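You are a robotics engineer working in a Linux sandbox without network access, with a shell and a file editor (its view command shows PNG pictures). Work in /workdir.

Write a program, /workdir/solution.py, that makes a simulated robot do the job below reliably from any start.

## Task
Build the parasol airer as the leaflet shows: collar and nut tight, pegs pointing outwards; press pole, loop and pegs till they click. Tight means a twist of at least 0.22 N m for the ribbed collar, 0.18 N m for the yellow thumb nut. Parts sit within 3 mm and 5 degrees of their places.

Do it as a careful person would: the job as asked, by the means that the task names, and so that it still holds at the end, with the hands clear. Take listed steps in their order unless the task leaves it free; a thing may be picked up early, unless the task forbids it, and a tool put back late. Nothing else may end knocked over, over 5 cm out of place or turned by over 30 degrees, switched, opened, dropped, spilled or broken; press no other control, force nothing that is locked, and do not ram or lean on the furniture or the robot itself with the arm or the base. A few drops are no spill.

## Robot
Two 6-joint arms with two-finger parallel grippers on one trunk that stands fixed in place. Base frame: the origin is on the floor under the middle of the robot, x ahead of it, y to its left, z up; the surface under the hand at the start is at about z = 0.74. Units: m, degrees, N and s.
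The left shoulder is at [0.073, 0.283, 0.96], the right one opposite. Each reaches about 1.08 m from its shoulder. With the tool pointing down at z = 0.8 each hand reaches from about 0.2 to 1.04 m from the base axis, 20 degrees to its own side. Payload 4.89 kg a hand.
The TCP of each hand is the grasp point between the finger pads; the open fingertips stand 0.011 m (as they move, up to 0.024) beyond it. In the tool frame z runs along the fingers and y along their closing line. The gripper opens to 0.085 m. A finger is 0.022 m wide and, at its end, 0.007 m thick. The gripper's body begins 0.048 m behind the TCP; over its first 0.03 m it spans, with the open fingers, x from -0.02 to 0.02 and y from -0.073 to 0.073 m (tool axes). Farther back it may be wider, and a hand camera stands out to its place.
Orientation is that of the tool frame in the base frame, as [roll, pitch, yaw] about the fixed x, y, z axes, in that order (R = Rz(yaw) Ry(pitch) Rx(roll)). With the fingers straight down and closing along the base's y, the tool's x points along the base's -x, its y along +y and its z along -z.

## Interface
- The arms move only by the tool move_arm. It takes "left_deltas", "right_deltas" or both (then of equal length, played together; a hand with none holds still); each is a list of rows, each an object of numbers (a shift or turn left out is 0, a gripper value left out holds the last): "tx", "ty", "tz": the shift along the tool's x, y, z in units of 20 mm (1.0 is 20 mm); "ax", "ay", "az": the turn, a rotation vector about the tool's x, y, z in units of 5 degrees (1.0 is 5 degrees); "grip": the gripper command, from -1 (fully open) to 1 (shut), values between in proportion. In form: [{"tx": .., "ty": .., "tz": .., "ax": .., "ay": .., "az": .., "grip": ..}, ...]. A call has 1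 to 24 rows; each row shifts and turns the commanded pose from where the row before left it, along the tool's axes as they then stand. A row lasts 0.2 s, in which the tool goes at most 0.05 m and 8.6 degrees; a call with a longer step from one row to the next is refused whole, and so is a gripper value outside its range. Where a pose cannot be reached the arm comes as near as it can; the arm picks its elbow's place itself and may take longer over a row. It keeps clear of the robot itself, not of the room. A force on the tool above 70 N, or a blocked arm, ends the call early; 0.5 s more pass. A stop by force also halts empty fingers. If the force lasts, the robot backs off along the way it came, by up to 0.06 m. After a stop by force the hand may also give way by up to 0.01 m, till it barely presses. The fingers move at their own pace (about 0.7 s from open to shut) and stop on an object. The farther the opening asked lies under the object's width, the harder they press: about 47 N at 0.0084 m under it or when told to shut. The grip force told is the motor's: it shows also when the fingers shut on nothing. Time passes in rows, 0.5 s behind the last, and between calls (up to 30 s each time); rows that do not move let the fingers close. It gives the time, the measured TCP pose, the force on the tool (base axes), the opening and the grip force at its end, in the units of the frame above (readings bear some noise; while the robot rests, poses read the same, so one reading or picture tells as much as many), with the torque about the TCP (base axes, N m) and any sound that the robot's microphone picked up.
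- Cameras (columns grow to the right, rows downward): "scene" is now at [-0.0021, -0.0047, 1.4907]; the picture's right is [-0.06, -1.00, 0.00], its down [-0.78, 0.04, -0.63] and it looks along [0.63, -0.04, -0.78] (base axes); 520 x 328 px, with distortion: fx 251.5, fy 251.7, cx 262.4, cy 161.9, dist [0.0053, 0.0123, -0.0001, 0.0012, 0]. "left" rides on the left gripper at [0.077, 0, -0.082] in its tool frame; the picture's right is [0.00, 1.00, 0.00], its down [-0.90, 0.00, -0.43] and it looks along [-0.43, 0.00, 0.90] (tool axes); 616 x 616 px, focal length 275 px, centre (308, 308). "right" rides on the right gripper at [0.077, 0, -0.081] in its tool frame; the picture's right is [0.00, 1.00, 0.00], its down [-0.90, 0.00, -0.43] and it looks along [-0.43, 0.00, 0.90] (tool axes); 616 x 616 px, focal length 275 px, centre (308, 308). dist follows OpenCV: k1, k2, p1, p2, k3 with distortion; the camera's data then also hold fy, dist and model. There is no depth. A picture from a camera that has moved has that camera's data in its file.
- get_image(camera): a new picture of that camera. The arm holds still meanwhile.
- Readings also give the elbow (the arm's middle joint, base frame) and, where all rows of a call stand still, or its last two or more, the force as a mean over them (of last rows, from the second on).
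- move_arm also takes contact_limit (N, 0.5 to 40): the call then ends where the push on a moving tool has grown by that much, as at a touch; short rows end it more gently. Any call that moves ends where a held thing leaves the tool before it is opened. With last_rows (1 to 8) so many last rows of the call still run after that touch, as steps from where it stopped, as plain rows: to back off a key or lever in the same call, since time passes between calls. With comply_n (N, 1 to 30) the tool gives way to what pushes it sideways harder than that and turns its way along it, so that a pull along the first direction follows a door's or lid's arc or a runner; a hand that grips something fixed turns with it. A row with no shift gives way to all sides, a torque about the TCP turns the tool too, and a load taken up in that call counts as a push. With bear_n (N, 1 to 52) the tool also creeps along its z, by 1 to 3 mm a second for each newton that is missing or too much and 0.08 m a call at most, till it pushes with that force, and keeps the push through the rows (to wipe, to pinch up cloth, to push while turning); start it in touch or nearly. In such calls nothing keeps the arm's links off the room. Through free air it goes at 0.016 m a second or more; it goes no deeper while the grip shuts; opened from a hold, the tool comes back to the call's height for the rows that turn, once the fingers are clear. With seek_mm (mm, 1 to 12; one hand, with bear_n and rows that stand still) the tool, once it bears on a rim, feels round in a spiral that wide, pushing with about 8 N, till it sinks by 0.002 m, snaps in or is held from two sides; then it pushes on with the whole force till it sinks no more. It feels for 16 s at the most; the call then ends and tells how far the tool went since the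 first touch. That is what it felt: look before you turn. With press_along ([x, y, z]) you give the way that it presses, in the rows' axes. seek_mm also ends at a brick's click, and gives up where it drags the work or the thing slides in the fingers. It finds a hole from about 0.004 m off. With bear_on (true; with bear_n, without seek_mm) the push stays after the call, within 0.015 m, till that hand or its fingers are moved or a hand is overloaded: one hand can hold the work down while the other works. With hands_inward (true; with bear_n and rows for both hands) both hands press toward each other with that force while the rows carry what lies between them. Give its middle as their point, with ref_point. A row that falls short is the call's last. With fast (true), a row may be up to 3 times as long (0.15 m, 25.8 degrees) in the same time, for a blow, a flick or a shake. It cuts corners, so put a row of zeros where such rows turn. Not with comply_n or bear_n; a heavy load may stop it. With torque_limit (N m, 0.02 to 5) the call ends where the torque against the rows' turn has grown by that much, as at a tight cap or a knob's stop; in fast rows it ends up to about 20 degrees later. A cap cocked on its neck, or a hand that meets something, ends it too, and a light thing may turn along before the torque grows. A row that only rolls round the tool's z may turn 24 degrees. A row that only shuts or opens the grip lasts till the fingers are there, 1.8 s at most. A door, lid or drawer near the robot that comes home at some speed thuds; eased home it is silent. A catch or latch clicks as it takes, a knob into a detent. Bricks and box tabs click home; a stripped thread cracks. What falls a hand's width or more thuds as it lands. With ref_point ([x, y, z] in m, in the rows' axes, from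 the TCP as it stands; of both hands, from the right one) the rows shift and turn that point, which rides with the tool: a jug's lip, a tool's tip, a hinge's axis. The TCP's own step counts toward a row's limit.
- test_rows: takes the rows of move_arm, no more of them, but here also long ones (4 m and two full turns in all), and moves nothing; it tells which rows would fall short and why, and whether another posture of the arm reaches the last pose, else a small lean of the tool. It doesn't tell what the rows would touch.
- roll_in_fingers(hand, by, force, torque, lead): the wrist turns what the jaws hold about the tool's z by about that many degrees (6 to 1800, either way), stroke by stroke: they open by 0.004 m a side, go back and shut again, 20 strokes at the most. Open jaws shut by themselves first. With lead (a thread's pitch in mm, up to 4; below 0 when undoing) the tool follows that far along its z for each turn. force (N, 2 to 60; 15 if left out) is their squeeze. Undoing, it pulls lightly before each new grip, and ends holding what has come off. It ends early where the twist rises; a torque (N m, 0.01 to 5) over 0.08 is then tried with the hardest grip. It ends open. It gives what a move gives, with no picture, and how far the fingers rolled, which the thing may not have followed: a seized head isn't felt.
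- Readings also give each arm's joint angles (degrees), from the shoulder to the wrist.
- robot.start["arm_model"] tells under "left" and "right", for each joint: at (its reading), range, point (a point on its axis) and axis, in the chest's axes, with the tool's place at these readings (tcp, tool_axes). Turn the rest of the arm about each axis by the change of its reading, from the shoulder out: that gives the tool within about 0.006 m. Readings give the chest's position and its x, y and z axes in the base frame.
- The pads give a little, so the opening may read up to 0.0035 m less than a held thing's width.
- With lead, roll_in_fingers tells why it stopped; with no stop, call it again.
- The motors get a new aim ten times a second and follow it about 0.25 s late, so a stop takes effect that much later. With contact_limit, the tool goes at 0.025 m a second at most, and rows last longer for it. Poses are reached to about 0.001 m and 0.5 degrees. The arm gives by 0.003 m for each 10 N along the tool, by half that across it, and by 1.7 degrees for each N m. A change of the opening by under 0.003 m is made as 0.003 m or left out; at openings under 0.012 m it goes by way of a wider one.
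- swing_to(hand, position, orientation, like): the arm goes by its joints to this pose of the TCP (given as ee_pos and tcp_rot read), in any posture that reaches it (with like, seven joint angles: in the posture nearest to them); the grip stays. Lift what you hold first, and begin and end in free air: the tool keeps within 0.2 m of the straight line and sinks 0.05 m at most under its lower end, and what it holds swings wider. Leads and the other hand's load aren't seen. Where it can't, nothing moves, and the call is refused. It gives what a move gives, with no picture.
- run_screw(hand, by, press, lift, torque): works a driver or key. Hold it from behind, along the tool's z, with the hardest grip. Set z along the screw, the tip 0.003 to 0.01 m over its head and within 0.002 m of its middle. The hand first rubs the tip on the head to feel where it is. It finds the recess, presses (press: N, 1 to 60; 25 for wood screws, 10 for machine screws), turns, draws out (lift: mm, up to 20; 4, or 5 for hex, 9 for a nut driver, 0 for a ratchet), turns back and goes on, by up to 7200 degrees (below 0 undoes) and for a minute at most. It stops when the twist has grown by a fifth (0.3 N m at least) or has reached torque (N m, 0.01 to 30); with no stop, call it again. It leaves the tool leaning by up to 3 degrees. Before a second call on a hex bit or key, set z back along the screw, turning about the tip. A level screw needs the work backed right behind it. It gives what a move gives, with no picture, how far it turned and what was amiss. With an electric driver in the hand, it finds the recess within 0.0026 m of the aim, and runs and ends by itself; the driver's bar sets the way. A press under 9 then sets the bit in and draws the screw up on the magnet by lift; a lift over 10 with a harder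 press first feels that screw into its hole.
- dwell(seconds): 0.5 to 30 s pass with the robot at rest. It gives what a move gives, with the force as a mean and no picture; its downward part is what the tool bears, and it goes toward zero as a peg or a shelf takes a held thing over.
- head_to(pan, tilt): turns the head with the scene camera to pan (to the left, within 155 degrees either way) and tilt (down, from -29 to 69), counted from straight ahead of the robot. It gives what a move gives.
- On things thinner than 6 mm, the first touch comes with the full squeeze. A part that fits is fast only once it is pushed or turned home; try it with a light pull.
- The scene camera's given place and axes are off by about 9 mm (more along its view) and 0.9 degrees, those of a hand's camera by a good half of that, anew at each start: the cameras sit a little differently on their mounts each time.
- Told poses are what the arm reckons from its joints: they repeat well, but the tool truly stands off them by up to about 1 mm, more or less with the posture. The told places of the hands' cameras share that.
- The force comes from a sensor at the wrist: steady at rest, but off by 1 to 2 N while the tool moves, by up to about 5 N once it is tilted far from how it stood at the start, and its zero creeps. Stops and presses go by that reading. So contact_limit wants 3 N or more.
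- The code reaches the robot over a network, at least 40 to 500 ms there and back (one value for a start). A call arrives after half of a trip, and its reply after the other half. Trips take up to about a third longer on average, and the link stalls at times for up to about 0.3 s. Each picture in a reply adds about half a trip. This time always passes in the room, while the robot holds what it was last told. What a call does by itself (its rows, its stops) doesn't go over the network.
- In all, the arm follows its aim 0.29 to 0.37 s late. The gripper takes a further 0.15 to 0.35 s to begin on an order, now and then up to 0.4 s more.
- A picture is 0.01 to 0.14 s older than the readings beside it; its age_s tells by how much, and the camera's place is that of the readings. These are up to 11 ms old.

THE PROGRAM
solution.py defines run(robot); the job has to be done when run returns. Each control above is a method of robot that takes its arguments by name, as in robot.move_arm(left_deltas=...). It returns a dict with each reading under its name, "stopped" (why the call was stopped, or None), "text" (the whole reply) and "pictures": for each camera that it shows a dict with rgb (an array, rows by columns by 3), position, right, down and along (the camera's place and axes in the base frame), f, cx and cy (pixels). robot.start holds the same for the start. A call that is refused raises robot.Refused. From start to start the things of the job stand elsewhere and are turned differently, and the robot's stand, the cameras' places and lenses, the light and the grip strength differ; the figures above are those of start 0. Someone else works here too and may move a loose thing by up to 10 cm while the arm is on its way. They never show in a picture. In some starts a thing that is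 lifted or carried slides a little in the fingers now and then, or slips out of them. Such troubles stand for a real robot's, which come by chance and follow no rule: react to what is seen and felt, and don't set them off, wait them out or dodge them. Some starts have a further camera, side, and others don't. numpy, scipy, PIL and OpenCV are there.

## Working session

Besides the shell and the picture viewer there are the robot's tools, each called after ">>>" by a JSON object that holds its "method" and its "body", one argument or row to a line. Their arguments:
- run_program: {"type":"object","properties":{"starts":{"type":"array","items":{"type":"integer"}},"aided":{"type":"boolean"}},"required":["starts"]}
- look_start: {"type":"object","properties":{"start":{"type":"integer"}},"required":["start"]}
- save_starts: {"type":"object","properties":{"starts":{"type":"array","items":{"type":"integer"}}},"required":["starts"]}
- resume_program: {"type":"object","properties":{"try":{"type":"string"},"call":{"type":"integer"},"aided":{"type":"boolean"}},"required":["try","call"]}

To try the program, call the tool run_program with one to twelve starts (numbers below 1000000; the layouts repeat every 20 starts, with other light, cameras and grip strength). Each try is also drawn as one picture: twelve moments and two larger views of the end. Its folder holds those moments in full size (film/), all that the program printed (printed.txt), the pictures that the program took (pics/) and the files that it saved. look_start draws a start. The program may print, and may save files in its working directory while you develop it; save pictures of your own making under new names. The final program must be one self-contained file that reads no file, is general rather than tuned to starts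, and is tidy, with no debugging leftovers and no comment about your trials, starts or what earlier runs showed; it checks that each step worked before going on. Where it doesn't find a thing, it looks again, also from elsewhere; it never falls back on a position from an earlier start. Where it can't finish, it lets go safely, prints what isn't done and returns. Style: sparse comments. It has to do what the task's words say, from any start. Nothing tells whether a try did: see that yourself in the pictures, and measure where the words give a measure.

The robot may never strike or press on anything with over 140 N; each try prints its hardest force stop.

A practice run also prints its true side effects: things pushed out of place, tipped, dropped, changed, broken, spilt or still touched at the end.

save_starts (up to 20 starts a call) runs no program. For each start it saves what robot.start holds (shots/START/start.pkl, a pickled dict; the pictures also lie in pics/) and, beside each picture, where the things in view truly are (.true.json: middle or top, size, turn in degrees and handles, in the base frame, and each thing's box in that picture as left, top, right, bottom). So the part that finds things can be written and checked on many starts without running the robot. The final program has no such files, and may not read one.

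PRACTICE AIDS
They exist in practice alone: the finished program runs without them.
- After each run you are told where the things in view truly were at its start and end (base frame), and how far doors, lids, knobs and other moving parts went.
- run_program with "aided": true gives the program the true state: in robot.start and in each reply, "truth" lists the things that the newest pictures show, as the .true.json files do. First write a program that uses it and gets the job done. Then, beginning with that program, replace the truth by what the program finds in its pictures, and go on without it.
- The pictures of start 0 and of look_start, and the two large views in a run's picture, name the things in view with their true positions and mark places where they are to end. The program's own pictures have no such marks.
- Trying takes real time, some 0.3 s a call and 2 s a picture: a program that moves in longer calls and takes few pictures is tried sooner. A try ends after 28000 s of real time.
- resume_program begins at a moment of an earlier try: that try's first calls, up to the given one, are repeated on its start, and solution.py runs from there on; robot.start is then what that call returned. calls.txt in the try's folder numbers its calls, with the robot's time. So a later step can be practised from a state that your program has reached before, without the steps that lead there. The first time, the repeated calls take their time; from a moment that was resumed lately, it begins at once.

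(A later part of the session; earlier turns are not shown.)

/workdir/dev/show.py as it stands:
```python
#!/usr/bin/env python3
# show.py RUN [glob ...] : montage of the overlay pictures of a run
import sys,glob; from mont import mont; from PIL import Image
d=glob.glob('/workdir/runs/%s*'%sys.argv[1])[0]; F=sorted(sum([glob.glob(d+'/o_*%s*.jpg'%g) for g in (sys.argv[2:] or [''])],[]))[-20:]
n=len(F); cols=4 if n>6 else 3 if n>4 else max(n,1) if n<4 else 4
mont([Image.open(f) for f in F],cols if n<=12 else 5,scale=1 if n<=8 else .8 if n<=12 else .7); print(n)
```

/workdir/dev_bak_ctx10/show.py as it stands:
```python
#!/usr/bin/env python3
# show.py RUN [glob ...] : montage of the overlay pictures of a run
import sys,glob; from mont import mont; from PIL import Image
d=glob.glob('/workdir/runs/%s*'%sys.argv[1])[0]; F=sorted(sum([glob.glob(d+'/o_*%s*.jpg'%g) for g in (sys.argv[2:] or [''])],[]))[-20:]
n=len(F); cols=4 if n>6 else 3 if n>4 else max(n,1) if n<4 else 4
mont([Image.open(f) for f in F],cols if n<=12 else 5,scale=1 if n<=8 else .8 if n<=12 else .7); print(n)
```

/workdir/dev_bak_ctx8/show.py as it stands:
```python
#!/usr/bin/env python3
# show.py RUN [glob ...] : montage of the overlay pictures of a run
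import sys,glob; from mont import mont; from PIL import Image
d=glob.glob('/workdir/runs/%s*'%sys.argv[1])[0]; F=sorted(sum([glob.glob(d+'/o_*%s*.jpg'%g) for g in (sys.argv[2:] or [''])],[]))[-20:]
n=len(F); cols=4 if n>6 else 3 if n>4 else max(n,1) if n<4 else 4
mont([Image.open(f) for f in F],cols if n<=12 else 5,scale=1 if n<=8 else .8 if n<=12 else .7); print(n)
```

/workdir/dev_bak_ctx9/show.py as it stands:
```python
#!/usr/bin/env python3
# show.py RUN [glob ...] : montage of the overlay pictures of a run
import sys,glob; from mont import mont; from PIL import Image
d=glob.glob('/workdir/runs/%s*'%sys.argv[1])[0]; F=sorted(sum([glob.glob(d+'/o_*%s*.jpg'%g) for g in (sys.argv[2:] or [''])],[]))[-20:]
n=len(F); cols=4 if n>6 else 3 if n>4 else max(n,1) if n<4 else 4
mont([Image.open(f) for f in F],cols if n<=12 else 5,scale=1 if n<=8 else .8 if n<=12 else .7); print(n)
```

```bash
cd /workdir; head -60 runs/035_start63/log.txt | cut -c1-210; grep -n "TROUBLE\|^plan\|^push\|found gasket\|^pre" runs/035_start63/log.txt | cut -c1-150 | head -40; cd dev; python3 show.py 035 let hover after
```

```text
/workdir/runs/030_start63/ck_035.pkl
plan gasket (-99.1 -344.4 10.0) (0.0 -0.0 -0.0) right 0.30 w57 o73 (-99.1 -344.4 30.8) (180.0 0.0 -165.0) | right 0.79 w57 o67 (-0.3 1.7 42.1) (180.0 0.0 -165.0)
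#36 t80 n9  R p(-99.6 -344.6 81.0) e(0.1 -0.4 0.2) 0.1 F(-0 1 -0) M(-0.11 0.03 -0.04) g14.0/0 
#37 t82 n1  R p(-99.5 -344.5 81.0) e(0.2 -0.3 0.2) 0.0 F(-0 1 -0) M(-0.12 0.02 -0.04) g73.8/0 
pre gasket (-0.2 -0.8 -0.1) (0.2 1.2 0.0) 0.47 151
#39 t86 n12 contact_limit=10 R p(-99.9 -344.6 31.0) e(0.0 0.4 0.3) 0.0 F(-1 1 0) M(-0.13 -0.12 -0.04) g73.8/0 
#40 t87 n1  R p(-99.8 -344.6 31.0) e(0.1 0.4 0.3) 0.0 F(-1 1 0) M(-0.10 -0.09 -0.04) g56.7/3 
#41 t88 n1  R p(-99.8 -344.6 31.0) e(0.1 0.4 0.3) 0.0 F(-1 1 0) M(-0.11 -0.07 -0.03) g61.6/0 
#42 t90 n1  R p(-99.8 -344.6 31.0) e(0.1 0.4 0.3) 0.0 F(-1 1 0) M(-0.12 -0.07 -0.03) g56.7/0 
#43 t92 n7 contact_limit=12 R p(-100.2 -344.5 62.5) e(-0.3 0.5 -0.2) 0.0 F(-0 1 -1) M(-0.11 -0.03 -0.02) g56.7/0 
#44 t95 n11  R p(33.3 11.5 92.0) e(-0.2 0.8 -0.1) 0.1 F(-0 -0 -1) M(0.00 -0.02 -0.02) g56.7/0 
#46 t96 n3  R p(-0.1 1.6 82.4) e(0.2 -0.1 0.3) 0.0 F(0 1 -0) M(-0.20 0.09 -0.02) g56.7/0 
held gasket (0.2 0.0 -0.2) (-0.1 -1.3 -0.0) 0.43 312
goal (0.7 -1.4 0.0) (-0.0 0.0 -0.0) 0.53 116
#48 t101 n12 contact_limit=7 R p(2.8 1.1 65.6) e(0.0 0.2 0.6) 0.2 F(-0 1 0) M(-0.11 -0.05 -0.01) g56.7/0 
#49 t102 n1  R p(2.8 1.1 65.6) e(0.0 0.2 0.6) 0.2 F(-0 0 0) M(-0.10 -0.02 0.00) g67.9/0 
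#50 t104 n6  R p(3.5 1.5 115.9) e(-0.5 -0.0 0.3) 0.0 F(0 0 0) M(-0.08 0.08 -0.02) g67.9/0 
#52 t106 n1  R p(3.5 1.5 115.8) e(-0.5 -0.0 0.2) 0.0 F(1 1 -0) M(-0.11 0.13 -0.02) g45.8/0 
#53 t108 n7  R p(0.3 0.6 93.5) e(-0.1 0.3 0.7) 0.3 F(-0 0 -0) M(-0.04 0.02 -0.02) g45.8/0 
#54 t112 n24 contact_limit=35 R p(-0.4 0.8 76.2) e(-0.8 0.5 46.4) 0.8 F(-3 1 8) M(-0.17 0.22 0.03) g36.7/1 row 15 (right hand): TOUCH
#55 t113 swing_to position=[0.63 0.01 0.82] like=[ 26.1  41.    0.   81.9 122.2  89.9 -64.1] orientation=[179.3  -0.3 -89.9] R p(-0.8 0.6 75.7) e(-1.2 0.3 45.9) 0.7 F(0 2 -1) M(-0.27 0.08 -0.01) g45.8/0 
gasket caught at 27.9
#56 t128 n2 bear_n=10 press_along=[-0.01 -0.01  1.  ] seek_mm=2.5 R p(2.4 2.7 44.3) e(2.8 1.9 -31.9) 2.6 F(-2 -2 1) M(-0.10 0.04 -0.06) g47.3/5 the right tool went since the first touch: [0.0013, 0.0018, -0.006
#57 t129 swing_to position=[0.64 0.01 0.79] like=[ 26.5  43.2   0.   84.3 129.2  91.  -63.9] orientation=[-178.1   -0.1  -89.6] R p(2.3 2.7 44.3) e(2.7 1.9 -31.9) 2.7 F(-1 0 -0) M(-0.11 -0.07 -0.01) g47.3/5 
gasket sought to -3.5
#58 t132 n8 contact_limit=25 R p(2.9 2.4 43.2) e(2.5 2.1 13.4) 0.2 F(-1 0 0) M(-0.09 -0.05 -0.01) g47.3/17 row 8 (right hand): TOUCH
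#59 t133 swing_to position=[0.64 0.01 0.79] like=[ 26.1  43.7   0.   83.  126.8  89.9 -64. ] orientation=[-179.9    0.1  -89.9] R p(2.9 2.4 43.2) e(2.5 2.1 13.4) 0.2 F(-1 0 1) M(-0.13 0.02 0.00) g47.3/18 
gasket at -4.6
#60 t134 n7  R p(1.6 1.0 72.3) e(1.2 0.7 -20.5) 0.1 F(-1 1 -0) M(-0.10 -0.06 -0.01) g45.8/0 row 4 (right hand): the held thing left the tool; the commanded pose is now the measured one
#61 t135 swing_to position=[0.64 0.01 0.82] like=[ 26.   41.2   0.   82.5 123.8  89.9 -64.1] orientation=[180.    0.1 -90. ] R p(1.6 1.0 72.2) e(1.2 0.7 -20.6) 0.1 F(-1 1 0) M(-0.13 -0.08 -0.01) g45.8/0 
#62 t137 n7  R p(0.4 0.7 92.8) e(0.0 0.4 -0.0) 0.0 F(-0 0 0) M(-0.02 -0.02 -0.03) g45.8/0 
#63 t141 n24 contact_limit=35 R p(0.6 0.5 75.6) e(0.2 0.2 45.8) 0.7 F(-3 1 5) M(-0.29 -0.07 -0.03) g47.6/8 row 14 (right hand): TOUCH
#64 t142 swing_to position=[0.64 0.01 0.82] like=[ 26.2  41.    0.   82.3 123.2  90.7  26.5] orientation=[-179.4    0.3  179.8] R p(0.5 0.3 76.6) e(0.1 0.0 46.8) 0.6 F(-1 1 2) M(-0.20 -0.07 0.00) g46.5/4 
gasket caught at 28.8
#65 t147 n2 bear_n=10 press_along=[0.01 0.01 1.  ] seek_mm=2.5 R p(-0.7 -1.9 75.5) e(-1.3 -2.4 -0.1) 0.6 F(-1 -0 0) M(-0.08 -0.02 -0.01) g45.1/0 the right tool went since the first touch: [-0.0014, -0.0022, -0.
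#66 t148 swing_to position=[0.63 0.01 0.82] like=[ 26.   40.5   0.   83.3 124.2  90.2  26.1] orientation=[180.    0.4 179.8] R p(-0.6 -1.8 75.6) e(-1.2 -2.3 0.0) 0.5 F(-0 0 -0) M(-0.10 0.03 -0.02) g45.1/0 
gasket sought to 27.8
#67 t150 n18 contact_limit=25 R p(-0.2 -1.1 75.2) e(-0.6 -1.4 45.4) 0.4 F(-1 -0 2) M(-0.03 -0.01 -0.01) g45.1/1 row 7 (right hand): TOUCH
#68 t151 swing_to position=[0.63 0.01 0.82] like=[ 26.   40.6   0.   83.1 124.1  90.2  26.2] orientation=[180.    0.4 179.9] R p(-0.3 -1.0 75.4) e(-0.7 -1.3 45.6) 0.5 F(-0 0 -0) M(-0.07 0.00 -0.01) g45.1/0 
gasket at 27.6
#69 t152 n4  R p(0.3 0.1 92.9) e(-0.1 -0.2 0.1) 0.2 F(-1 1 -0) M(-0.11 -0.09 -0.03) g45.1/0 
after gasket (0.6 -0.6 -1.8) (0.1 0.1 0.0) 0.34 71
#71 t156 n10  R p(-101.0 -419.7 269.6) e(-0.3 0.1 -0.4) 0.2 F(-1 1 -1) M(-0.18 -0.10 -0.03) g45.1/0 
#72 t158 n10  L p(49.9 -0.9 130.5) e(0.7 -1.1 -0.1) 0.2 F(-1 -0 -0) M(0.08 -0.05 0.02) g85.1/0 
#74 t160 n5  L p(-6.1 6.0 141.2) e(0.6 -0.1 0.3) 0.3 F(1 1 -0) M(-0.14 0.08 -0.07) g85.1/0 
#76 t163 n7  L p(3.2 4.4 140.5) e(0.9 -0.5 -0.6) 0.1 F(-2 0 -0) M(-0.02 -0.21 0.09) g85.1/0 
after gasket (-0.9 -0.4 -2.7) (-0.1 -0.0 -0.0) 0.18 240
TROUBLE Trouble('the gasket did not stay in its place') 
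#78 t166 n9  L p(46.6 3.2 157.0) e(0.2 -0.3 0.1) 0.1 F(-1 -0 -0) M(0.04 -0.08 0.00) g85.1/0 
#80 t168 n5  L p(-28.1 20.8 159.6) e(0.5 -0.3 -0.1) 0.2 F(1 1 -0) M(-0.11 0.11 -0.05) g85.1/0 
#82 t170 n7  L p(11.6 28.3 160.7) e(0.7 -0.1 -0.1) 0.3 F(-1 0 -0) M(0.00 -0.12 0.07) g85.1/0 
#84 t174 n15  L p(15.3 -26.0 160.6) e(0.3 -0.1 -0.2) 0.3 F(1 -0 -1) M(0.08 0.11 0.04) g85.1/0 
#86 t176 n7  L p(-24.5 -24.8 159.6) e(0.7 -0.2 -0.1) 0.2 F(3 0 0) M(0.02 0.31 0.07) g85.1/0 
airer (-0.5 -1.1 0.0) (0.0 0.0 -0.0) 0.48 2266
again peg (-89.3 121.4 15.6) (81.4 -0.6 160.5) 0.42 -> 0.41 seen 898 moved 1.1
again hub (-158.8 -165.2 -0.0) (0.0 -0.0 -30.1) 0.43 -> 0.57 seen 470 moved 0.4
again collar (-0.4 -161.7 -0.0) (-0.0 -0.0 18.1) 0.52 -> 0.50 seen 799 moved 0.5
again loop (116.5 -152.0 10.9) (98.8 1.7 -44.4) 0.68 -> 0.62 seen 498 moved 0.6
again pole (-163.2 99.6 20.5) (90.1 -29.2 -0.2) 0.41 -> 0.44 seen 807 moved 1.4
found gasket []
2:plan gasket (-99.1 -344.4 10.0) (0.0 -0.0 -0.0) right 0.30 w57 o73 (-99.1 -344.4 30.8) (180.0 0.0 -165.0) | right 0.79 w57 o67 (-0.3 1.7 42.1) (180.
5:pre gasket (-0.2 -0.8 -0.1) (0.2 1.2 0.0) 0.47 151
48:TROUBLE Trouble('the gasket did not stay in its place') 
60:found gasket []
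79:found gasket []
91:found gasket ['(78.9 184.2 130.4) (88.3 -81.6 -133.8) 0.36']
108:found gasket ['(-223.2 -132.6 51.6) (90.1 -18.7 -6.0) 0.36']
117:found gasket []
134:found gasket []
146:found gasket []
168:found gasket []
182:found gasket []
196:found gasket ['(-165.1 -255.0 -0.0) (-0.0 0.0 -177.2) 0.35']
204:found gasket []
220:found gasket []
231:found gasket []
232:plan disc (-166.8 -249.9 7.5) (-0.0 -0.0 0.0) right 0.13 w57 o73 (-166.8 -249.9 28.3) (-180.0 0.0 -180.0) | right -1.78 w57 o73 (-50.0 -260.0 22.8
235:pre disc (-1.0 -0.2 0.1) (0.1 -0.5 -0.0) 0.56 106
258:found gasket []
279:found gasket []
292:found gasket []
306:found gasket []
314:found gasket ['(-236.5 -366.0 68.0) (88.0 -81.7 -48.9) 0.35']
330:found gasket []
342:found gasket []
343:plan gasket (-236.5 -366.0 68.0) (88.0 -81.7 -48.9) right 0.29 w5 o21 (-235.9 -370.1 103.8) (-179.7 0.0 129.1) | right 0.93 w5 o19 (-46.4 -253.7 1
346:pre gasket (-0.6 -0.5 0.0) (0.1 -0.2 0.3) 0.05 78
347:TROUBLE Trouble('the gasket is not where it was') 
358:found gasket []
379:found gasket ['(-236.3 164.7 75.3) (-2.7 34.4 -93.4) 0.30']
391:found gasket []
406:found gasket []
416:found gasket ['(-236.5 -368.7 46.5) (-92.3 -83.3 -48.2) 0.32']
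432:found gasket []
445:found gasket []
469:found gasket []
483:found gasket ['(-248.2 -97.9 45.2) (-90.0 11.4 178.9) 0.36']
497:found gasket []
505:found gasket ['(-235.7 -358.3 57.1) (-89.5 -26.1 129.5) 0.34']
520:found gasket []
4
```

View /workdir/pics/a.png

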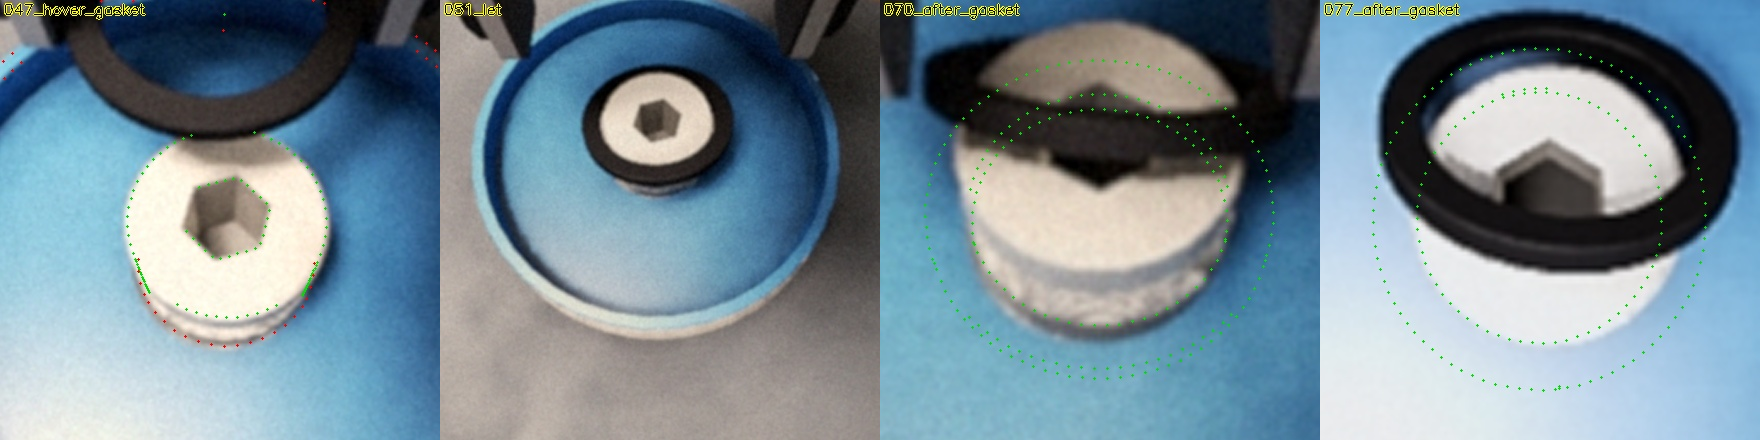

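```bash
cd /workdir; for r in runs/030_start* runs/029_start*; do echo "$r: $(grep -B3 'gasket at' $r/log.txt | grep -A2 'contact_limit=35' | grep -v '^--' | sed -e 's/.*R p/p/' -e 's/e([^)]*) [0-9.]* //' -e 's/(right hand): TOUCH//' | cut -c1-75 | head -2 | tr '\n' '|')"; done; grep -n "def fingertip" -A8 dev/m*.py; grep -n "def gripper" -A22 dev/m*.py | cut -c1-200
```

```text
runs/030_start60: p(0.5 1.6 48.6) F(-1 0 4) M(-0.08 -0.11 0.01) g46.0/0 row 19 |p(0.4 1.6 48.6) F(0 -0 0) M(0.02 -0.06 0.01) g45.6/0 |
runs/030_start62: p(1.1 1.6 48.4) F(0 0 3) M(-0.01 -0.04 0.06) g46.1/0 row 20 |p(0.8 1.6 48.4) F(-0 0 0) M(0.02 -0.07 0.04) g46.1/0 |
runs/030_start63: p(0.4 1.6 76.8) F(-3 2 5) M(-0.08 -0.07 -0.06) g45.8/2 row 10 |p(0.4 1.7 77.1) F(-1 1 1) M(-0.14 -0.12 -0.02) g45.5/2 |
runs/030_start65: p(1.2 1.6 48.8) F(0 -0 5) M(-0.03 0.07 0.02) g45.1/0 row 20 |p(1.2 1.6 48.8) F(0 0 1) M(-0.02 0.00 0.01) g45.1/0 |
runs/030_start68: p(1.7 0.4 47.7) F(-1 -0 3) M(-0.04 -0.04 -0.01) g45.2/0 row 20 |p(1.5 0.5 47.9) F(-0 -0 1) M(0.01 0.04 -0.01) g45.2/0 |
runs/030_start74: p(1.1 1.8 48.6) F(0 -0 3) M(0.00 -0.01 0.03) g45.5/0 row 19 |p(1.3 1.8 48.8) F(-1 0 1) M(-0.02 -0.04 0.00) g45.5/0 |
runs/030_start77: p(0.7 0.4 48.1) F(0 -1 4) M(0.00 0.03 0.01) g45.9/1 row 19 |p(0.7 0.4 48.2) F(0 -0 0) M(0.01 -0.04 0.00) g45.9/0 |
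runs/030_start79: p(0.5 1.9 48.9) F(-0 0 3) M(-0.11 0.05 0.00) g45.9/0 row 20 |p(0.4 1.9 49.1) F(0 0 1) M(-0.06 0.11 0.00) g45.6/0 |
runs/029_start46: p(0.9 1.6 48.3) F(-1 -1 4) M(0.11 -0.11 0.00) g45.7/0 row 19 |p(0.8 1.6 48.4) F(-0 -1 1) M(0.13 -0.03 0.00) g45.7/0 |
runs/029_start47: p(1.4 1.5 47.7) F(-3 -2 33) M(-0.13 0.47 0.00) g47.7/8 |gasket at -0.1|
runs/029_start48: p(1.3 1.4 48.6) F(-0 1 3) M(-0.06 -0.10 0.02) g45.2/1 row 20 |p(1.3 1.4 48.7) F(1 0 1) M(-0.06 0.00 0.03) g45.2/0 |
runs/029_start51: p(1.5 1.4 48.7) F(-0 1 3) M(-0.17 -0.12 0.02) g45.6/0 row 20 |p(1.1 1.4 48.7) F(-1 1 1) M(-0.11 -0.13 0.02) g45.6/0 |
runs/029_start54: p(0.5 -1.0 47.7) F(-2 1 3) M(-0.11 -0.17 -0.01) g46.0/0 row 20 |p(0.7 -0.9 47.8) F(-1 1 1) M(-0.14 -0.12 0.00) g45.6/0 |
runs/029_start55: p(1.2 0.9 48.4) F(1 0 2) M(-0.04 0.01 0.00) g45.9/1 row 19 |p(1.0 0.9 48.4) F(1 0 1) M(-0.02 0.01 0.01) g45.9/0 |
runs/029_start56: p(1.9 -0.6 47.6) F(-1 -0 3) M(-0.05 -0.10 0.01) g45.6/0 row 20 |p(1.7 -0.6 47.7) F(-1 0 0) M(-0.04 -0.03 -0.01) g45.2/0 |
runs/029_start58: p(1.8 0.3 48.1) F(-1 -1 3) M(0.05 -0.05 0.00) g45.6/0 row 20 |p(1.6 0.3 48.2) F(-0 -1 1) M(0.04 0.00 0.00) g45.6/0 |
dev/m3_parts.py:93:def fingertip(gap):
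dev/m3_parts.py-94-    """How far the fingertips stand beyond the tool point at this opening."""
dev/m3_parts.py-95-    return np.sqrt(0.0575 ** 2 - (0.037 - (0.0854 - gap) / 2) ** 2) - 0.033
dev/m3_parts.py-96-
dev/m3_parts.py-97-
dev/m3_parts.py-98-def gripper(gap):
dev/m3_parts.py-99-    key = round(gap / MM)
dev/m3_parts.py-100-    if key not in GRIPPERS:
dev/m3_parts.py-101-        g, tip = key / 2, fingertip(key * MM) / MM
dev/m3_parts.py:98:def gripper(gap):
dev/m3_parts.py-99-    key = round(gap / MM)
dev/m3_parts.py-100-    if key not in GRIPPERS:
dev/m3_parts.py-101-        g, tip = key / 2, fingertip(key * MM) / MM
dev/m3_parts.py-102-        crank = np.arcsin(37 / 57.5) - np.arcsin((g - 5.7) / 57.5) - 0.13
dev/m3_parts.py-103-        y, z = 30.6 + 31.8 * np.cos(crank), -83 + 31.8 * np.sin(crank)
dev/m3_parts.py-104-        s = Shape(5, -0.8)
dev/m3_parts.py-105-        for side in (1, -1):
dev/m3_parts.py-106-            for half, poly in ((11, oblong(g, g + 6.6, tip - 37.5, tip)),
dev/m3_parts.py-107-                               (9.5, [(g + 6, tip - 5), (g + 11.5, tip - 6), (g + 13.5, tip - 38), (g + 6, tip - 38)]),
dev/m3_parts.py-108-                               (16, [(g + 1, tip - 38), (g + 14, tip - 37), (g + 28, tip - 47), (g + 28, tip - 55), (g, tip - 48)]),
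dev/m3_parts.py-109-                               (20, [(g, tip - 46), (g + 29, tip - 50), (y + 8, z + 3), (y + 5, z - 7), (6, -80)])):
dev/m3_parts.py-110-                s.prism(np.array(poly) * [side, 1], -half, half, SIDEWAYS)
dev/m3_parts.py-111-        s.prism([(-18, -48), (18, -48), (41, -80), (41, -104), (-41, -104), (-41, -80)], -20, 20, SIDEWAYS)
dev/m3_parts.py-112-        s.rod(41, -170, -100).box(-62, -30, -22, 22, -130, -84)
dev/m3_parts.py-113-        GRIPPERS[key] = s.done()
dev/m3_parts.py-114-    return GRIPPERS[key]
dev/m3_parts.py-115-
dev/m3_parts.py-116-
dev/m3_parts.py-117-def pad_edges(gap):
dev/m3_parts.py-118-    """The edges that a hand's own camera sees on its open finger pads."""
dev/m3_parts.py-119-    s, g = Shape(0.7).solid(oblong(-1, 1, -1, 1), -1, 1), gap / MM / 2
dev/m3_parts.py-120-    for a, b in (((-10.65, g, -22), (-10.65, g, 6)), ((-7, g, 12.1), (7, g, 12.1)), ((11, g + 1.5, 8.9), (11, g + 5.5, 8.9)),
```

```bash
cd /workdir/dev; cat m6_move.py | sed -n 150,330p
```

```text
        for _ in range(260):
            path = paths[int(len(paths) * self.random.random() ** 0.4)]
            A, size = path[-1], self.random.choice([0.006, 0.015, 0.03])
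            step = size * (self.random.normal(size=3) * [1, 1, 0.5] + 0.5 * Z - self.random.random() * A[:3, 2])
            B = shift(step) @ A @ frame(rotvec(self.random.normal(size=3) * size * self.random.choice([0, 5])))
            if self.free(A, B):
                paths.append(path + [B])
                if self.free(B, self.raised(B, sky)):
                    return paths[-1]
        return None

    def cost(self, way):
        """A way's length; with a load, ways high up near the board's edge count as much longer."""
        P = apply(inv(self.room.board.pose), np.array(way)[:, :3, 3])
        edge = np.maximum(-0.12 - P[:, 0], 0) + np.maximum(np.abs(P[:, 1]) - 0.31, 0)
        return np.sum(norm(np.diff(P, axis=0)) + 0.02) + (60 * edge @ P[:, 2] if self.load else 0)

    def way_over(self, start, goal):
        ways = [[]]
        for z, back in itertools.product(min(start[2, 3], goal[2, 3]) + np.arange(0.03, 0.46, 0.035), (0, 0.05)):
            a, b = self.raised(start, z, back), self.raised(goal, z, back)
            ways += [[a], [b], [a, b], [a, pointing_down((a[:3, 3] + b[:3, 3]) / 2), b]]
            for _ in range(3):
                middle = self.hand.arm.between(a, b)[0](self.random.uniform(0.2, 0.8))
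                middle = shift(self.random.uniform([-0.2, -0.2, 0], [0.1, 0.2, 0.05])) @ middle
                ways += [[a, middle, b], [middle, b]] if self.load else [[a, middle, b]]
        for way in sorted(([start, *way, goal] for way in ways), key=self.cost):
            if all(self.free(a, b) for a, b in zip(way, way[1:])):
                return way
        return None

    def set_ends(self, *poses):
        self.leeway = min(LEEWAY, *(self.hand.links(T)[1] - 1 for T in poses))
        self.ends = [(T, self.gaps(T)) for T in poses]

    def leads_out(self, T):
        self.set_ends(T)
        self.berth = 0.004
        return self.way_out(T)

    def find(self, start, goal):
        """Waypoints from start to goal, or None."""
        if self.hand.links(goal)[1] < 1.5:
            return None
        self.set_ends(start, goal)
        if self.free(start, goal):
            return [goal]
        for self.berth in (0.008, 0.004, 0.004):
            out = self.way_out(start)
            back = out and self.way_out(goal)
            over = back and self.way_over(out[-1], back[-1])
            if over:
                way, k = out[:-1] + over + back[-2::-1], 0
                while k < len(way) - 2:
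                    far = next(j for j in range(len(way) - 1, k, -1) if self.free(way[k], way[j]) or j == k + 1)
                    way, k = way[:k + 1] + way[far:], k + 1
                return way[1:]
        log('no route', [e[1] for e in self.ends], pr(start), pr(goal))
        return None


class Rig:
    """The robot's two hands and what they know of the table."""

    def __init__(self, robot):
        self.robot = robot
        self.left, self.right = self.hands = [Hand(robot.start, name) for name in ('left', 'right')]
        self.board, self.fixed, self.loose, self.built = None, [], [], []
        self.clicked, self.spot, self.failed, self.checked = False, None, [], set()
        self.random = np.random.default_rng(0)

    def other(self, hand):
        return self.right if hand is self.left else self.left

    def things(self, *without):
        return [t for t in self.fixed + self.built + self.loose if t not in without]

    def room(self, hand):
        other = self.other(hand)
        return Room(self.things() + other.body() + other.held(), self.board, other.links(other.pose)[0])

    def call(self, control, **arguments):
        try:
            reply = getattr(self.robot, control)(**arguments)
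        except self.robot.Refused as refusal:
            raise Trouble(f'{control} was refused: {refusal}')
        for hand in self.hands:
            hand.read(reply)
        self.clicked |= 'snap' in reply['text']
        for hand in self.hands:
            if hand.load and control == 'move_arm' and (hand.gap < MM or f'{hand.name} hand): the held thing left' in reply['text']):
                self.spot = hand.held()[0].middle
                for each in self.hands:
                    self.rest(each)
                raise Trouble(f'the {hand.load.kind} slipped in the fingers')
        return reply

    def play(self, tracks, gap=None, **options):
        """Runs the hands through lists of poses; returns the last reply."""
        count = max(map(len, tracks.values()))
        for k in range(0, count, 24):
            rows = {}
            for hand, poses in tracks.items():
                part = (poses + poses[-1:] * count)[k:min(k + 24, count)]
                rows[hand.name + '_deltas'], hand.aim = rows_along(hand.aim, part), part[-1]
                if gap is not None and k == 0:
                    rows[hand.name + '_deltas'][0]['grip'] = float(np.clip(1 - 2 * gap / OPEN, -1, 1))
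            reply = self.call('move_arm', **rows, **options)
            if reply['stopped'] or 'bear_n' in options or 'out of reach' in reply['text']:
                for hand in tracks:
                    self.rest(hand)
                break
        return reply

    def rest(self, hand, T=None):
        """Makes the pose that a hand has, or one close by, its commanded one."""
        T = hand.pose if T is None else T
        self.call('swing_to', hand=hand.name, position=(T[:3, 3] - hand.offset).tolist(), like=hand.joints,
                  orientation=Rotation.from_matrix(T[:3, :3]).as_euler('xyz', degrees=True).tolist())
        hand.aim = T

    def track(self, hand, waypoints, step, degrees):
        poses, A = [], hand.aim if apart(hand.aim, hand.pose)[0] < 0.002 else hand.pose
        for B in waypoints:
            pose, length, spin = hand.arm.between(A, B)
            poses += [pose(s) for s in eased(max(length / step, spin / degrees))]
            A = B
        return poses

    def line(self, hand, *waypoints, step=0.02, gap=None, **options):
        return self.play({hand: self.track(hand, waypoints, step, 8)}, gap, **options)

    def grip(self, hand, gap):
        return self.play({hand: [hand.aim]}, gap)

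    def travel(self, hand, goal, gap=None, room=None):
        """Takes a hand to a pose by a free way; its fingers close before it leaves, or open once it is there."""
        if gap is not None and gap < hand.gap - 0.002:
            self.grip(hand, gap)
        route = Route(hand, room or self.room(hand), hand.gap, hand.load)
        way = route.find(hand.aim, goal)
        if way is None:
            if not hand.load and hand.aim[2, 3] < self.board.pose[2, 3] + 0.3 and not route.leads_out(hand.aim):
                self.line(hand, hand.aim @ shift(0, 0, -0.04), step=0.008, contact_limit=8)
            raise Trouble(f'no free way for the {hand.name} hand')
        step, degrees = (0.045, 13) if hand.load else (0.07, 20)
        reply = self.play({hand: self.track(hand, way, step, degrees)}, fast=True)
        distance, degrees = apart(hand.pose, goal)
        if not reply['stopped'] and (distance > 0.0015 or degrees > 0.9) and distance < 0.008 and degrees < 4:
            self.rest(hand, goal)
            distance, degrees = apart(hand.pose, goal)
        if reply['stopped'] or distance > 0.004 or degrees > 4:
            self.rest(hand)
            raise Trouble(f'the {hand.name} hand did not arrive')
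        if gap is not None and gap > hand.gap + 0.002:
            self.grip(hand, gap)

    def make_room(self, hand, *poses):
        """Parks the other hand as far out as these poses of a hand need."""
        idle = self.other(hand)
        parked = idle.side * (idle.aim[1, 3] - self.board.pose[1, 3])
        for out in (0.42, 0.52, 0.62, 0.7):
            goal = pointing_down(apply(self.board.pose, (-0.1, idle.side * out, 0.27)))
            room = Room(idle.body(goal), self.board, idle.links(goal)[0])
            if out > parked - 0.02 and not any(-1 < room.clearance(hand, shift(0, 0, z) @ T, OPEN) < 0.019
                                               for T in (hand.aim, *poses) for z in (0.07, 0.14, 0.22)):
                break
        if apart(idle.aim, goal)[0] > 0.01:
            self.travel(idle, goal)

    def snap(self, hand):
        reply = self.robot.get_image(camera=hand.name)
        picture = reply['pictures'][hand.name]
        self.clicked |= 'snap' in reply['text']
        tool = frame(camera_axes(picture) @ hand.told[:3, :3].T, hand.pose[:3, 3])
        view = View(picture, tool @ hand.mount, hand.body()[:1] + self.other(hand).body())
        view.picture = picture
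        if self.board:
            view.grey = grey_of(view, self.board)
        return view
```

```bash
cd /workdir; sed -n 36,46p runs/030_start63/log.txt | cut -c1-130; for r in runs/030_start* runs/029_start* runs/028_start* runs/03[1-4]_start*; do echo "$(basename $r): $(grep -A2 -m1 '^held gasket' $r/log.txt | cut -c1-75 | sed -e 's/contact_limit=7 R//' -e 's/ e(.*//' | tr '\n' '|') $(grep -A6 -m1 '^held collar' $r/log.txt | grep -m1 '^goal' | cut -c1-22)"; done; sed -n 1,140p dev/m4_see.py
```

```text
#41 t86 n1  R p(-99.5 -345.0 30.8) e(0.4 -0.0 0.1) 0.1 F(-0 -0 -0) M(0.01 0.01 -0.01) g61.6/0 
#42 t88 n1  R p(-99.5 -345.0 30.8) e(0.4 -0.0 0.1) 0.1 F(-0 -0 0) M(0.01 -0.02 -0.01) g56.7/1 
#43 t90 n7 contact_limit=12 R p(-99.9 -345.1 62.5) e(0.0 -0.1 -0.2) 0.1 F(-0 1 -1) M(-0.13 -0.02 -0.03) g56.7/1 
#44 t93 n11  R p(33.4 11.4 91.8) e(-0.1 0.7 -0.3) 0.1 F(-0 1 -0) M(-0.12 -0.02 -0.02) g56.7/0 
#46 t94 n3  R p(-1.0 2.0 81.8) e(-0.7 0.3 -0.3) 0.1 F(-1 0 -0) M(-0.09 -0.08 -0.02) g56.7/0 
held gasket (0.2 0.0 -0.2) (-0.1 -1.6 -0.0) 0.43 313
goal (0.6 -1.4 -0.0) (0.0 0.0 0.0) 0.50 117
#48 t98 n10 contact_limit=7 R p(1.0 0.9 55.8) e(0.2 0.4 -0.1) 0.2 F(-1 1 0) M(-0.15 -0.05 -0.01) g56.7/0 
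#49 t100 n1  R p(1.0 0.9 55.8) e(0.2 0.4 -0.1) 0.2 F(-0 1 0) M(-0.17 -0.03 -0.02) g67.5/0 
#50 t101 n5  R p(2.0 1.7 105.0) e(-0.4 0.2 -0.8) 0.0 F(0 0 -1) M(-0.05 0.08 -0.01) g67.5/0 
== checkpoint 050 call 50
030_start60: held gasket (0.2 -0.0 0.1) (0.0 -0.3 0.0) 0.54 313|goal (0.3 -1.1 0.5) (0.0 -0.0 0.0) 0.62 106|#48 t112 n9  p(0.2 1.1 55.5)| goal (0.1 -0.2 0.3) (-
030_start62: held gasket (0.7 -0.0 -0.2) (-0.0 -1.5 -0.0) 0.58 313|goal (0.3 -1.1 0.0) (-0.0 0.0 -0.0) 0.62 115|#48 t95 n10  p(0.5 1.5 55.9)| goal (0.9 0.5 -0.3) (-
030_start63: held gasket (0.2 0.0 -0.2) (-0.1 -1.6 -0.0) 0.43 313|goal (0.6 -1.4 -0.0) (0.0 0.0 0.0) 0.50 117|#48 t98 n10  p(1.0 0.9 55.8)| goal (0.9 0.3 -0.3) (0
030_start65: held gasket (0.2 -0.1 0.1) (-0.1 -0.0 -0.0) 0.60 314|goal (0.3 -1.1 0.4) (-0.0 -0.0 -0.0) 0.59 106|#48 t95 n9  p(0.3 1.9 56.9)| goal (0.5 0.1 -0.1) (-
030_start68: held gasket (0.6 -0.0 0.9) (-0.1 0.5 0.0) 0.64 311|goal (-0.0 -1.4 0.1) (0.0 0.0 0.0) 0.68 109|#48 t96 n9  p(0.6 0.7 57.6)| goal (0.2 -0.0 -0.0) (
030_start74: held gasket (0.4 -0.0 0.4) (0.1 0.3 -0.0) 0.54 315|goal (0.3 0.7 0.0) (-0.0 0.0 -0.0) 0.64 110|#48 t102 n9  p(-0.1 1.4 56.5)| goal (-0.1 0.1 0.0) (-
030_start77: held gasket (-0.1 0.0 0.2) (-0.0 -0.1 0.0) 0.67 320|goal (0.3 1.1 0.6) (0.0 0.0 -0.0) 0.67 104|#52 t102 n9  p(-0.5 -0.2 56.2)| goal (0.4 -0.3 0.0) (-
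030_start79: held gasket (-0.4 -0.0 -0.1) (0.3 -0.3 0.0) 0.57 314|goal (0.9 -0.7 0.4) (-0.0 -0.0 -0.0) 0.66 110|#63 t119 n10  p(-0.9 1.3 56.2)| goal (-0.1 -0.2 0.0) (
029_start46: held gasket (-0.3 0.0 -3.1) (-0.2 -7.0 -0.0) 0.18 159|TROUBLE Trouble('the gasket is not held as it was') |== checkpoint 049 call 49| goal (0.1 -0.6 -0.0) (
029_start47: held gasket (0.4 -0.0 0.3) (0.2 -0.4 0.0) 0.48 157|goal (-0.1 0.7 0.1) (0.0 0.0 -0.1) 0.64 81|#50 t106 n9  p(0.3 1.1 56.8)| goal (0.6 0.6 -0.2) (0
029_start48: held gasket (-0.2 0.0 0.2) (-0.0 -0.1 -0.0) 0.59 156|goal (0.9 -1.3 0.1) (-0.0 -0.0 -0.0) 0.59 108|#48 t106 n9  p(-0.5 1.6 55.8)| goal (0.5 0.2 -0.2) (0
029_start51: held gasket (0.1 -0.0 0.4) (0.1 0.2 -0.0) 0.57 157|goal (0.5 -1.1 0.0) (-0.0 0.0 -0.0) 0.63 110|#50 t101 n9  p(0.1 0.8 56.6)| goal (0.2 -0.1 -0.1) (
029_start54: held gasket (0.2 -0.0 0.5) (0.1 0.1 -0.0) 0.58 160|goal (-0.0 0.6 0.5) (-0.0 0.0 -0.0) 0.65 105|#117 t215 n9  p(-1.0 -1.6 56.8)| goal (0.3 -0.2 -0.0) (
029_start55: held gasket (-0.1 -0.0 -0.0) (-0.2 -1.1 0.0) 0.56 157|goal (0.6 -1.2 0.1) (-0.0 0.0 -0.0) 0.64 112|#50 t105 n9  p(-0.1 0.4 56.7)| goal (0.4 0.2 -0.2) (0
029_start56: held gasket (-0.2 -0.0 0.3) (0.1 0.3 0.0) 0.54 156|goal (-0.1 1.0 0.0) (0.0 0.0 0.0) 0.59 123|#50 t103 n9  p(1.1 -1.4 56.6)| goal (0.4 -0.4 -0.2) (
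029_start58: held gasket (-0.0 0.0 -0.0) (-0.1 -1.5 -0.0) 0.44 156|goal (0.1 1.2 0.0) (0.0 0.0 -0.0) 0.53 117|#190 t330 n9  p(1.2 -0.3 56.3)| goal (0.4 0.2 -0.4) (0
028_start41: held gasket (-0.1 -0.0 0.3) (0.2 0.1 -0.0) 0.57 156|goal (0.7 -1.3 0.1) (-0.0 0.0 0.0) 0.63 113|#48 t106 n9  p(-1.1 0.9 56.4)| goal (-0.0 0.0 -0.0) (
028_start42: held gasket (0.2 0.0 -0.3) (-0.1 -1.9 -0.0) 0.42 156|goal (0.9 -1.2 0.1) (-0.0 -0.0 -0.0) 0.51 113|#52 t111 n10  p(0.3 0.7 56.4)| goal (-0.1 -0.4 0.0) (
028_start44: held gasket (0.3 -0.0 0.3) (0.2 -0.0 0.0) 0.62 156|goal (0.1 0.4 0.1) (-0.0 0.0 -0.0) 0.64 106|#48 t121 n9  p(0.2 0.2 56.6)| goal (0.1 -0.1 0.0) (-
028_start53: held gasket (0.4 0.0 0.4) (0.1 0.1 -0.0) 0.63 155|goal (0.4 1.1 0.5) (-0.0 -0.0 0.0) 0.60 118|#48 t115 n9  p(0.9 1.4 56.3)| goal (0.8 0.5 -0.2) (0
031_start63:  
032_start60:  
033_start63: held gasket (0.3 0.0 -0.2) (-0.1 -1.9 -0.0) 0.44 314|goal (0.9 -1.3 0.0) (-0.0 0.0 0.0) 0.51 117|#48 t94 n6  R p(-0.0 3.6 71.9)| 
034_start60: held gasket (0.1 -0.0 -0.0) (0.1 -0.4 0.0) 0.54 313|goal (0.6 -1.2 0.4) (-0.0 -0.0 -0.0) 0.64 107|#48 t107 n6  R p(-3.1 0.4 72.2)| 
from m3_parts import *


# ---------------------------------------------------------------- pictures

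class Thing:
    """A shape at a pose; its riders are things that move with it, in its own axes."""

    def __init__(self, kind, pose, shape=None, riders=()):
        self.kind, self.pose, self.shape, self.riders = kind, pose, shape or SHAPES[kind], riders
        self.support = self.seen = self.merit = 0.0
        self.grasps, self.covered, self.home = None, {}, True

    @property
    def middle(self):
        return apply(self.pose, self.shape.middle)

    def at(self, pose):
        return Thing(self.kind, pose, self.shape, self.riders)

    def carrying(self, things):
        return Thing(self.kind, self.pose, self.shape, [t.at(inv(self.pose) @ t.pose) for t in things if t is not self])

    def distance(self, P):
        return self.shape.distance(apply(inv(self.pose), P))


def ramp(v, low, high):
    return np.clip((v - low) / (high - low), 0, 1)


def camera_axes(picture):
    u, _, vt = np.linalg.svd(np.column_stack([picture['right'], picture['down'], picture['along']]))
    return u @ vt


class View:
    """A picture, the pose that it was taken from, and the robot's own parts that stood in it."""

    def __init__(self, picture, pose, blockers=()):
        self.rgb, self.f = np.ascontiguousarray(picture['rgb']), picture['f']
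        self.centre = np.array([picture['cx'], picture['cy']]) - 0.5
        self.pose, self.blockers = pose, list(blockers)
        self.maps, self.grey = {}, None

    @property
    def eye(self):
        return self.pose[:3, 3]

    def moved_to(self, pose, blockers):
        """The same picture, as if all that it shows had been carried along with the camera."""
        view = copy.copy(self)
        view.pose, view.blockers = pose, [t.at(pose @ inv(self.pose) @ t.pose) for t in [*self.blockers, *blockers]]
        return view

    def project(self, P):
        q = (P - self.eye) @ self.pose[:3, :3]
        return q[..., :2] / np.maximum(q[..., 2:], 0.005) * self.f + self.centre

    def shows(self, P, blockers=()):
        uv = self.project(P)
        seen = np.all((uv > 4) & (uv < np.array(self.rgb.shape[1::-1]) - 5), 1) & ((P - self.eye) @ self.pose[:3, 2] > 0.03)
        if not seen.any():
            return seen
        middle = P[seen].mean(0)
        spread, ray = norm(P[seen] - middle).max(), middle - self.eye
        for thing in [*self.blockers, *blockers]:
            to = thing.middle - self.eye
            if norm(to - np.clip(to @ ray / (ray @ ray), 0, 1) * ray) < thing.shape.radius + spread:
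                back = inv(thing.pose)
                seen[seen] = ~thing.shape.hides(apply(back, P[seen]), apply(back, self.eye), thing.shape.shrink)
        return seen

    def covered(self, things, grow=1):
        mask = np.zeros(self.rgb.shape[:2], np.uint8)
        for thing in things:
            for corners in thing.shape.corners:
                P = apply(thing.pose, corners)
                if np.max((P - self.eye) @ self.pose[:3, 2]) > 0.01:
                    cv2.fillConvexPoly(mask, cv2.convexHull(np.int32(np.clip(self.project(P), -9000, 9000) + 0.5)), 1)
        return cv2.dilate(mask, np.ones((2 * grow + 1,) * 2, np.uint8)) > 0

    def onto(self, image, z, x0, y0, size, cell, border=0):
        """The image as it falls on a level plane; rows run along x, columns along y."""
        R = self.pose[:3, :3].T
        K = np.array([[self.f, 0, self.centre[0]], [0, self.f, self.centre[1]], [0, 0, 1]])
        H = K @ np.column_stack([R[:, 1] * cell, R[:, 0] * cell, R @ ([x0, y0, z] - self.eye)])
        return cv2.warpPerspective(image, H, size[::-1], flags=cv2.INTER_LINEAR | cv2.WARP_INVERSE_MAP, borderValue=border)


def sample(image, uv):
    uv = uv.astype(np.float32)
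    return cv2.remap(image, uv[..., 0], uv[..., 1], cv2.INTER_LINEAR, borderMode=cv2.BORDER_REPLICATE).astype(np.float32)


# ---------------------------------------------------------------- fitting shapes to edges

STEP = 0.7


def probe(view, thing, blockers, spread, pivot, limit, near=np.inf):
    """Edge strength across the thing's outline in a view, and how each sample moves with the thing's pose."""
    eye = apply(inv(thing.pose), view.eye)
    P, along, out = thing.shape.contour(eye)
    keep = np.flatnonzero(norm(apply(thing.pose, P) - pivot) < near)
    keep = keep[view.shows(apply(thing.pose, P[keep]), blockers)]
    stride = len(keep) // (2 * limit) + 1
    keep = keep[::stride]
    keep = keep[~thing.shape.hides(P[keep], eye)]
    R = thing.pose[:3, :3].T
    P, along, out = apply(thing.pose, P[keep]), along[keep] @ R, out[keep] @ R
    uv = view.project(P)
    d = view.project(P + 1e-4 * along) - uv
    depth = (P - view.eye) @ view.pose[:3, 2]
    weight = np.minimum(norm(d) * depth / (1e-4 * view.f), 1) * np.where(norm(out) > 0, 1, 0.4) * stride
    d = unit(d)
    n = d @ [[0, 1], [-1, 0]]
    n *= np.where(np.sum((view.project(P + 1e-4 * out) - uv) * n, 1) < 0, -1, 1)[:, None]
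    G = np.column_stack([n * view.f, -np.sum(n * (uv - view.centre), 1)]) @ view.pose[:3, :3].T / depth[:, None]
    J = np.column_stack([G, np.cross(P - pivot, G)]) @ spread
    return view, uv, n, d, J, weight, norm(out) > 0


def edge_peaks(probed, half, colour):
    view, uv, n, d, _, _, outline = probed
    line = uv[:, None] + n[:, None] * (STEP * np.arange(-half - 2, half + 3))[:, None]
    a, b, c = (sample(view.rgb, line + k * d[:, None]) for k in (-1.2, 0, 1.2))
    mean = (a + b + c) / 3
    across = norm(mean[:, 2:] - mean[:, :-2])
    lo, mid, hi = across[:, :-2], across[:, 1:-1], across[:, 2:]
    clean = np.maximum(mid - 0.6 * norm(c - a)[:, 2:-2] - 3, 0)
    strength = clean / (clean + 14) * ((mid > lo) & (mid >= hi))
    if colour:
        inside = sample(colour_map(view, colour), line[:, 2:-2] - 1.6 * n[:, None]) / 255
        strength *= np.where(outline[:, None], 0.3 + 0.7 * inside, 1)
    place = STEP * (np.arange(-half, half + 1) + 0.5 * np.clip((lo - hi) / np.minimum(lo - 2 * mid + hi, -1e-6), -1, 1))
    return strength, place


def slack(mm, degrees, basis=np.eye(4)):grep: runs/031_start63/log.txt: No such file or directory
grep: runs/031_start63/log.txt: No such file or directory
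grep: runs/032_start60/log.txt: No such file or directory
grep: runs/032_start60/log.txt: No such file or directory
```

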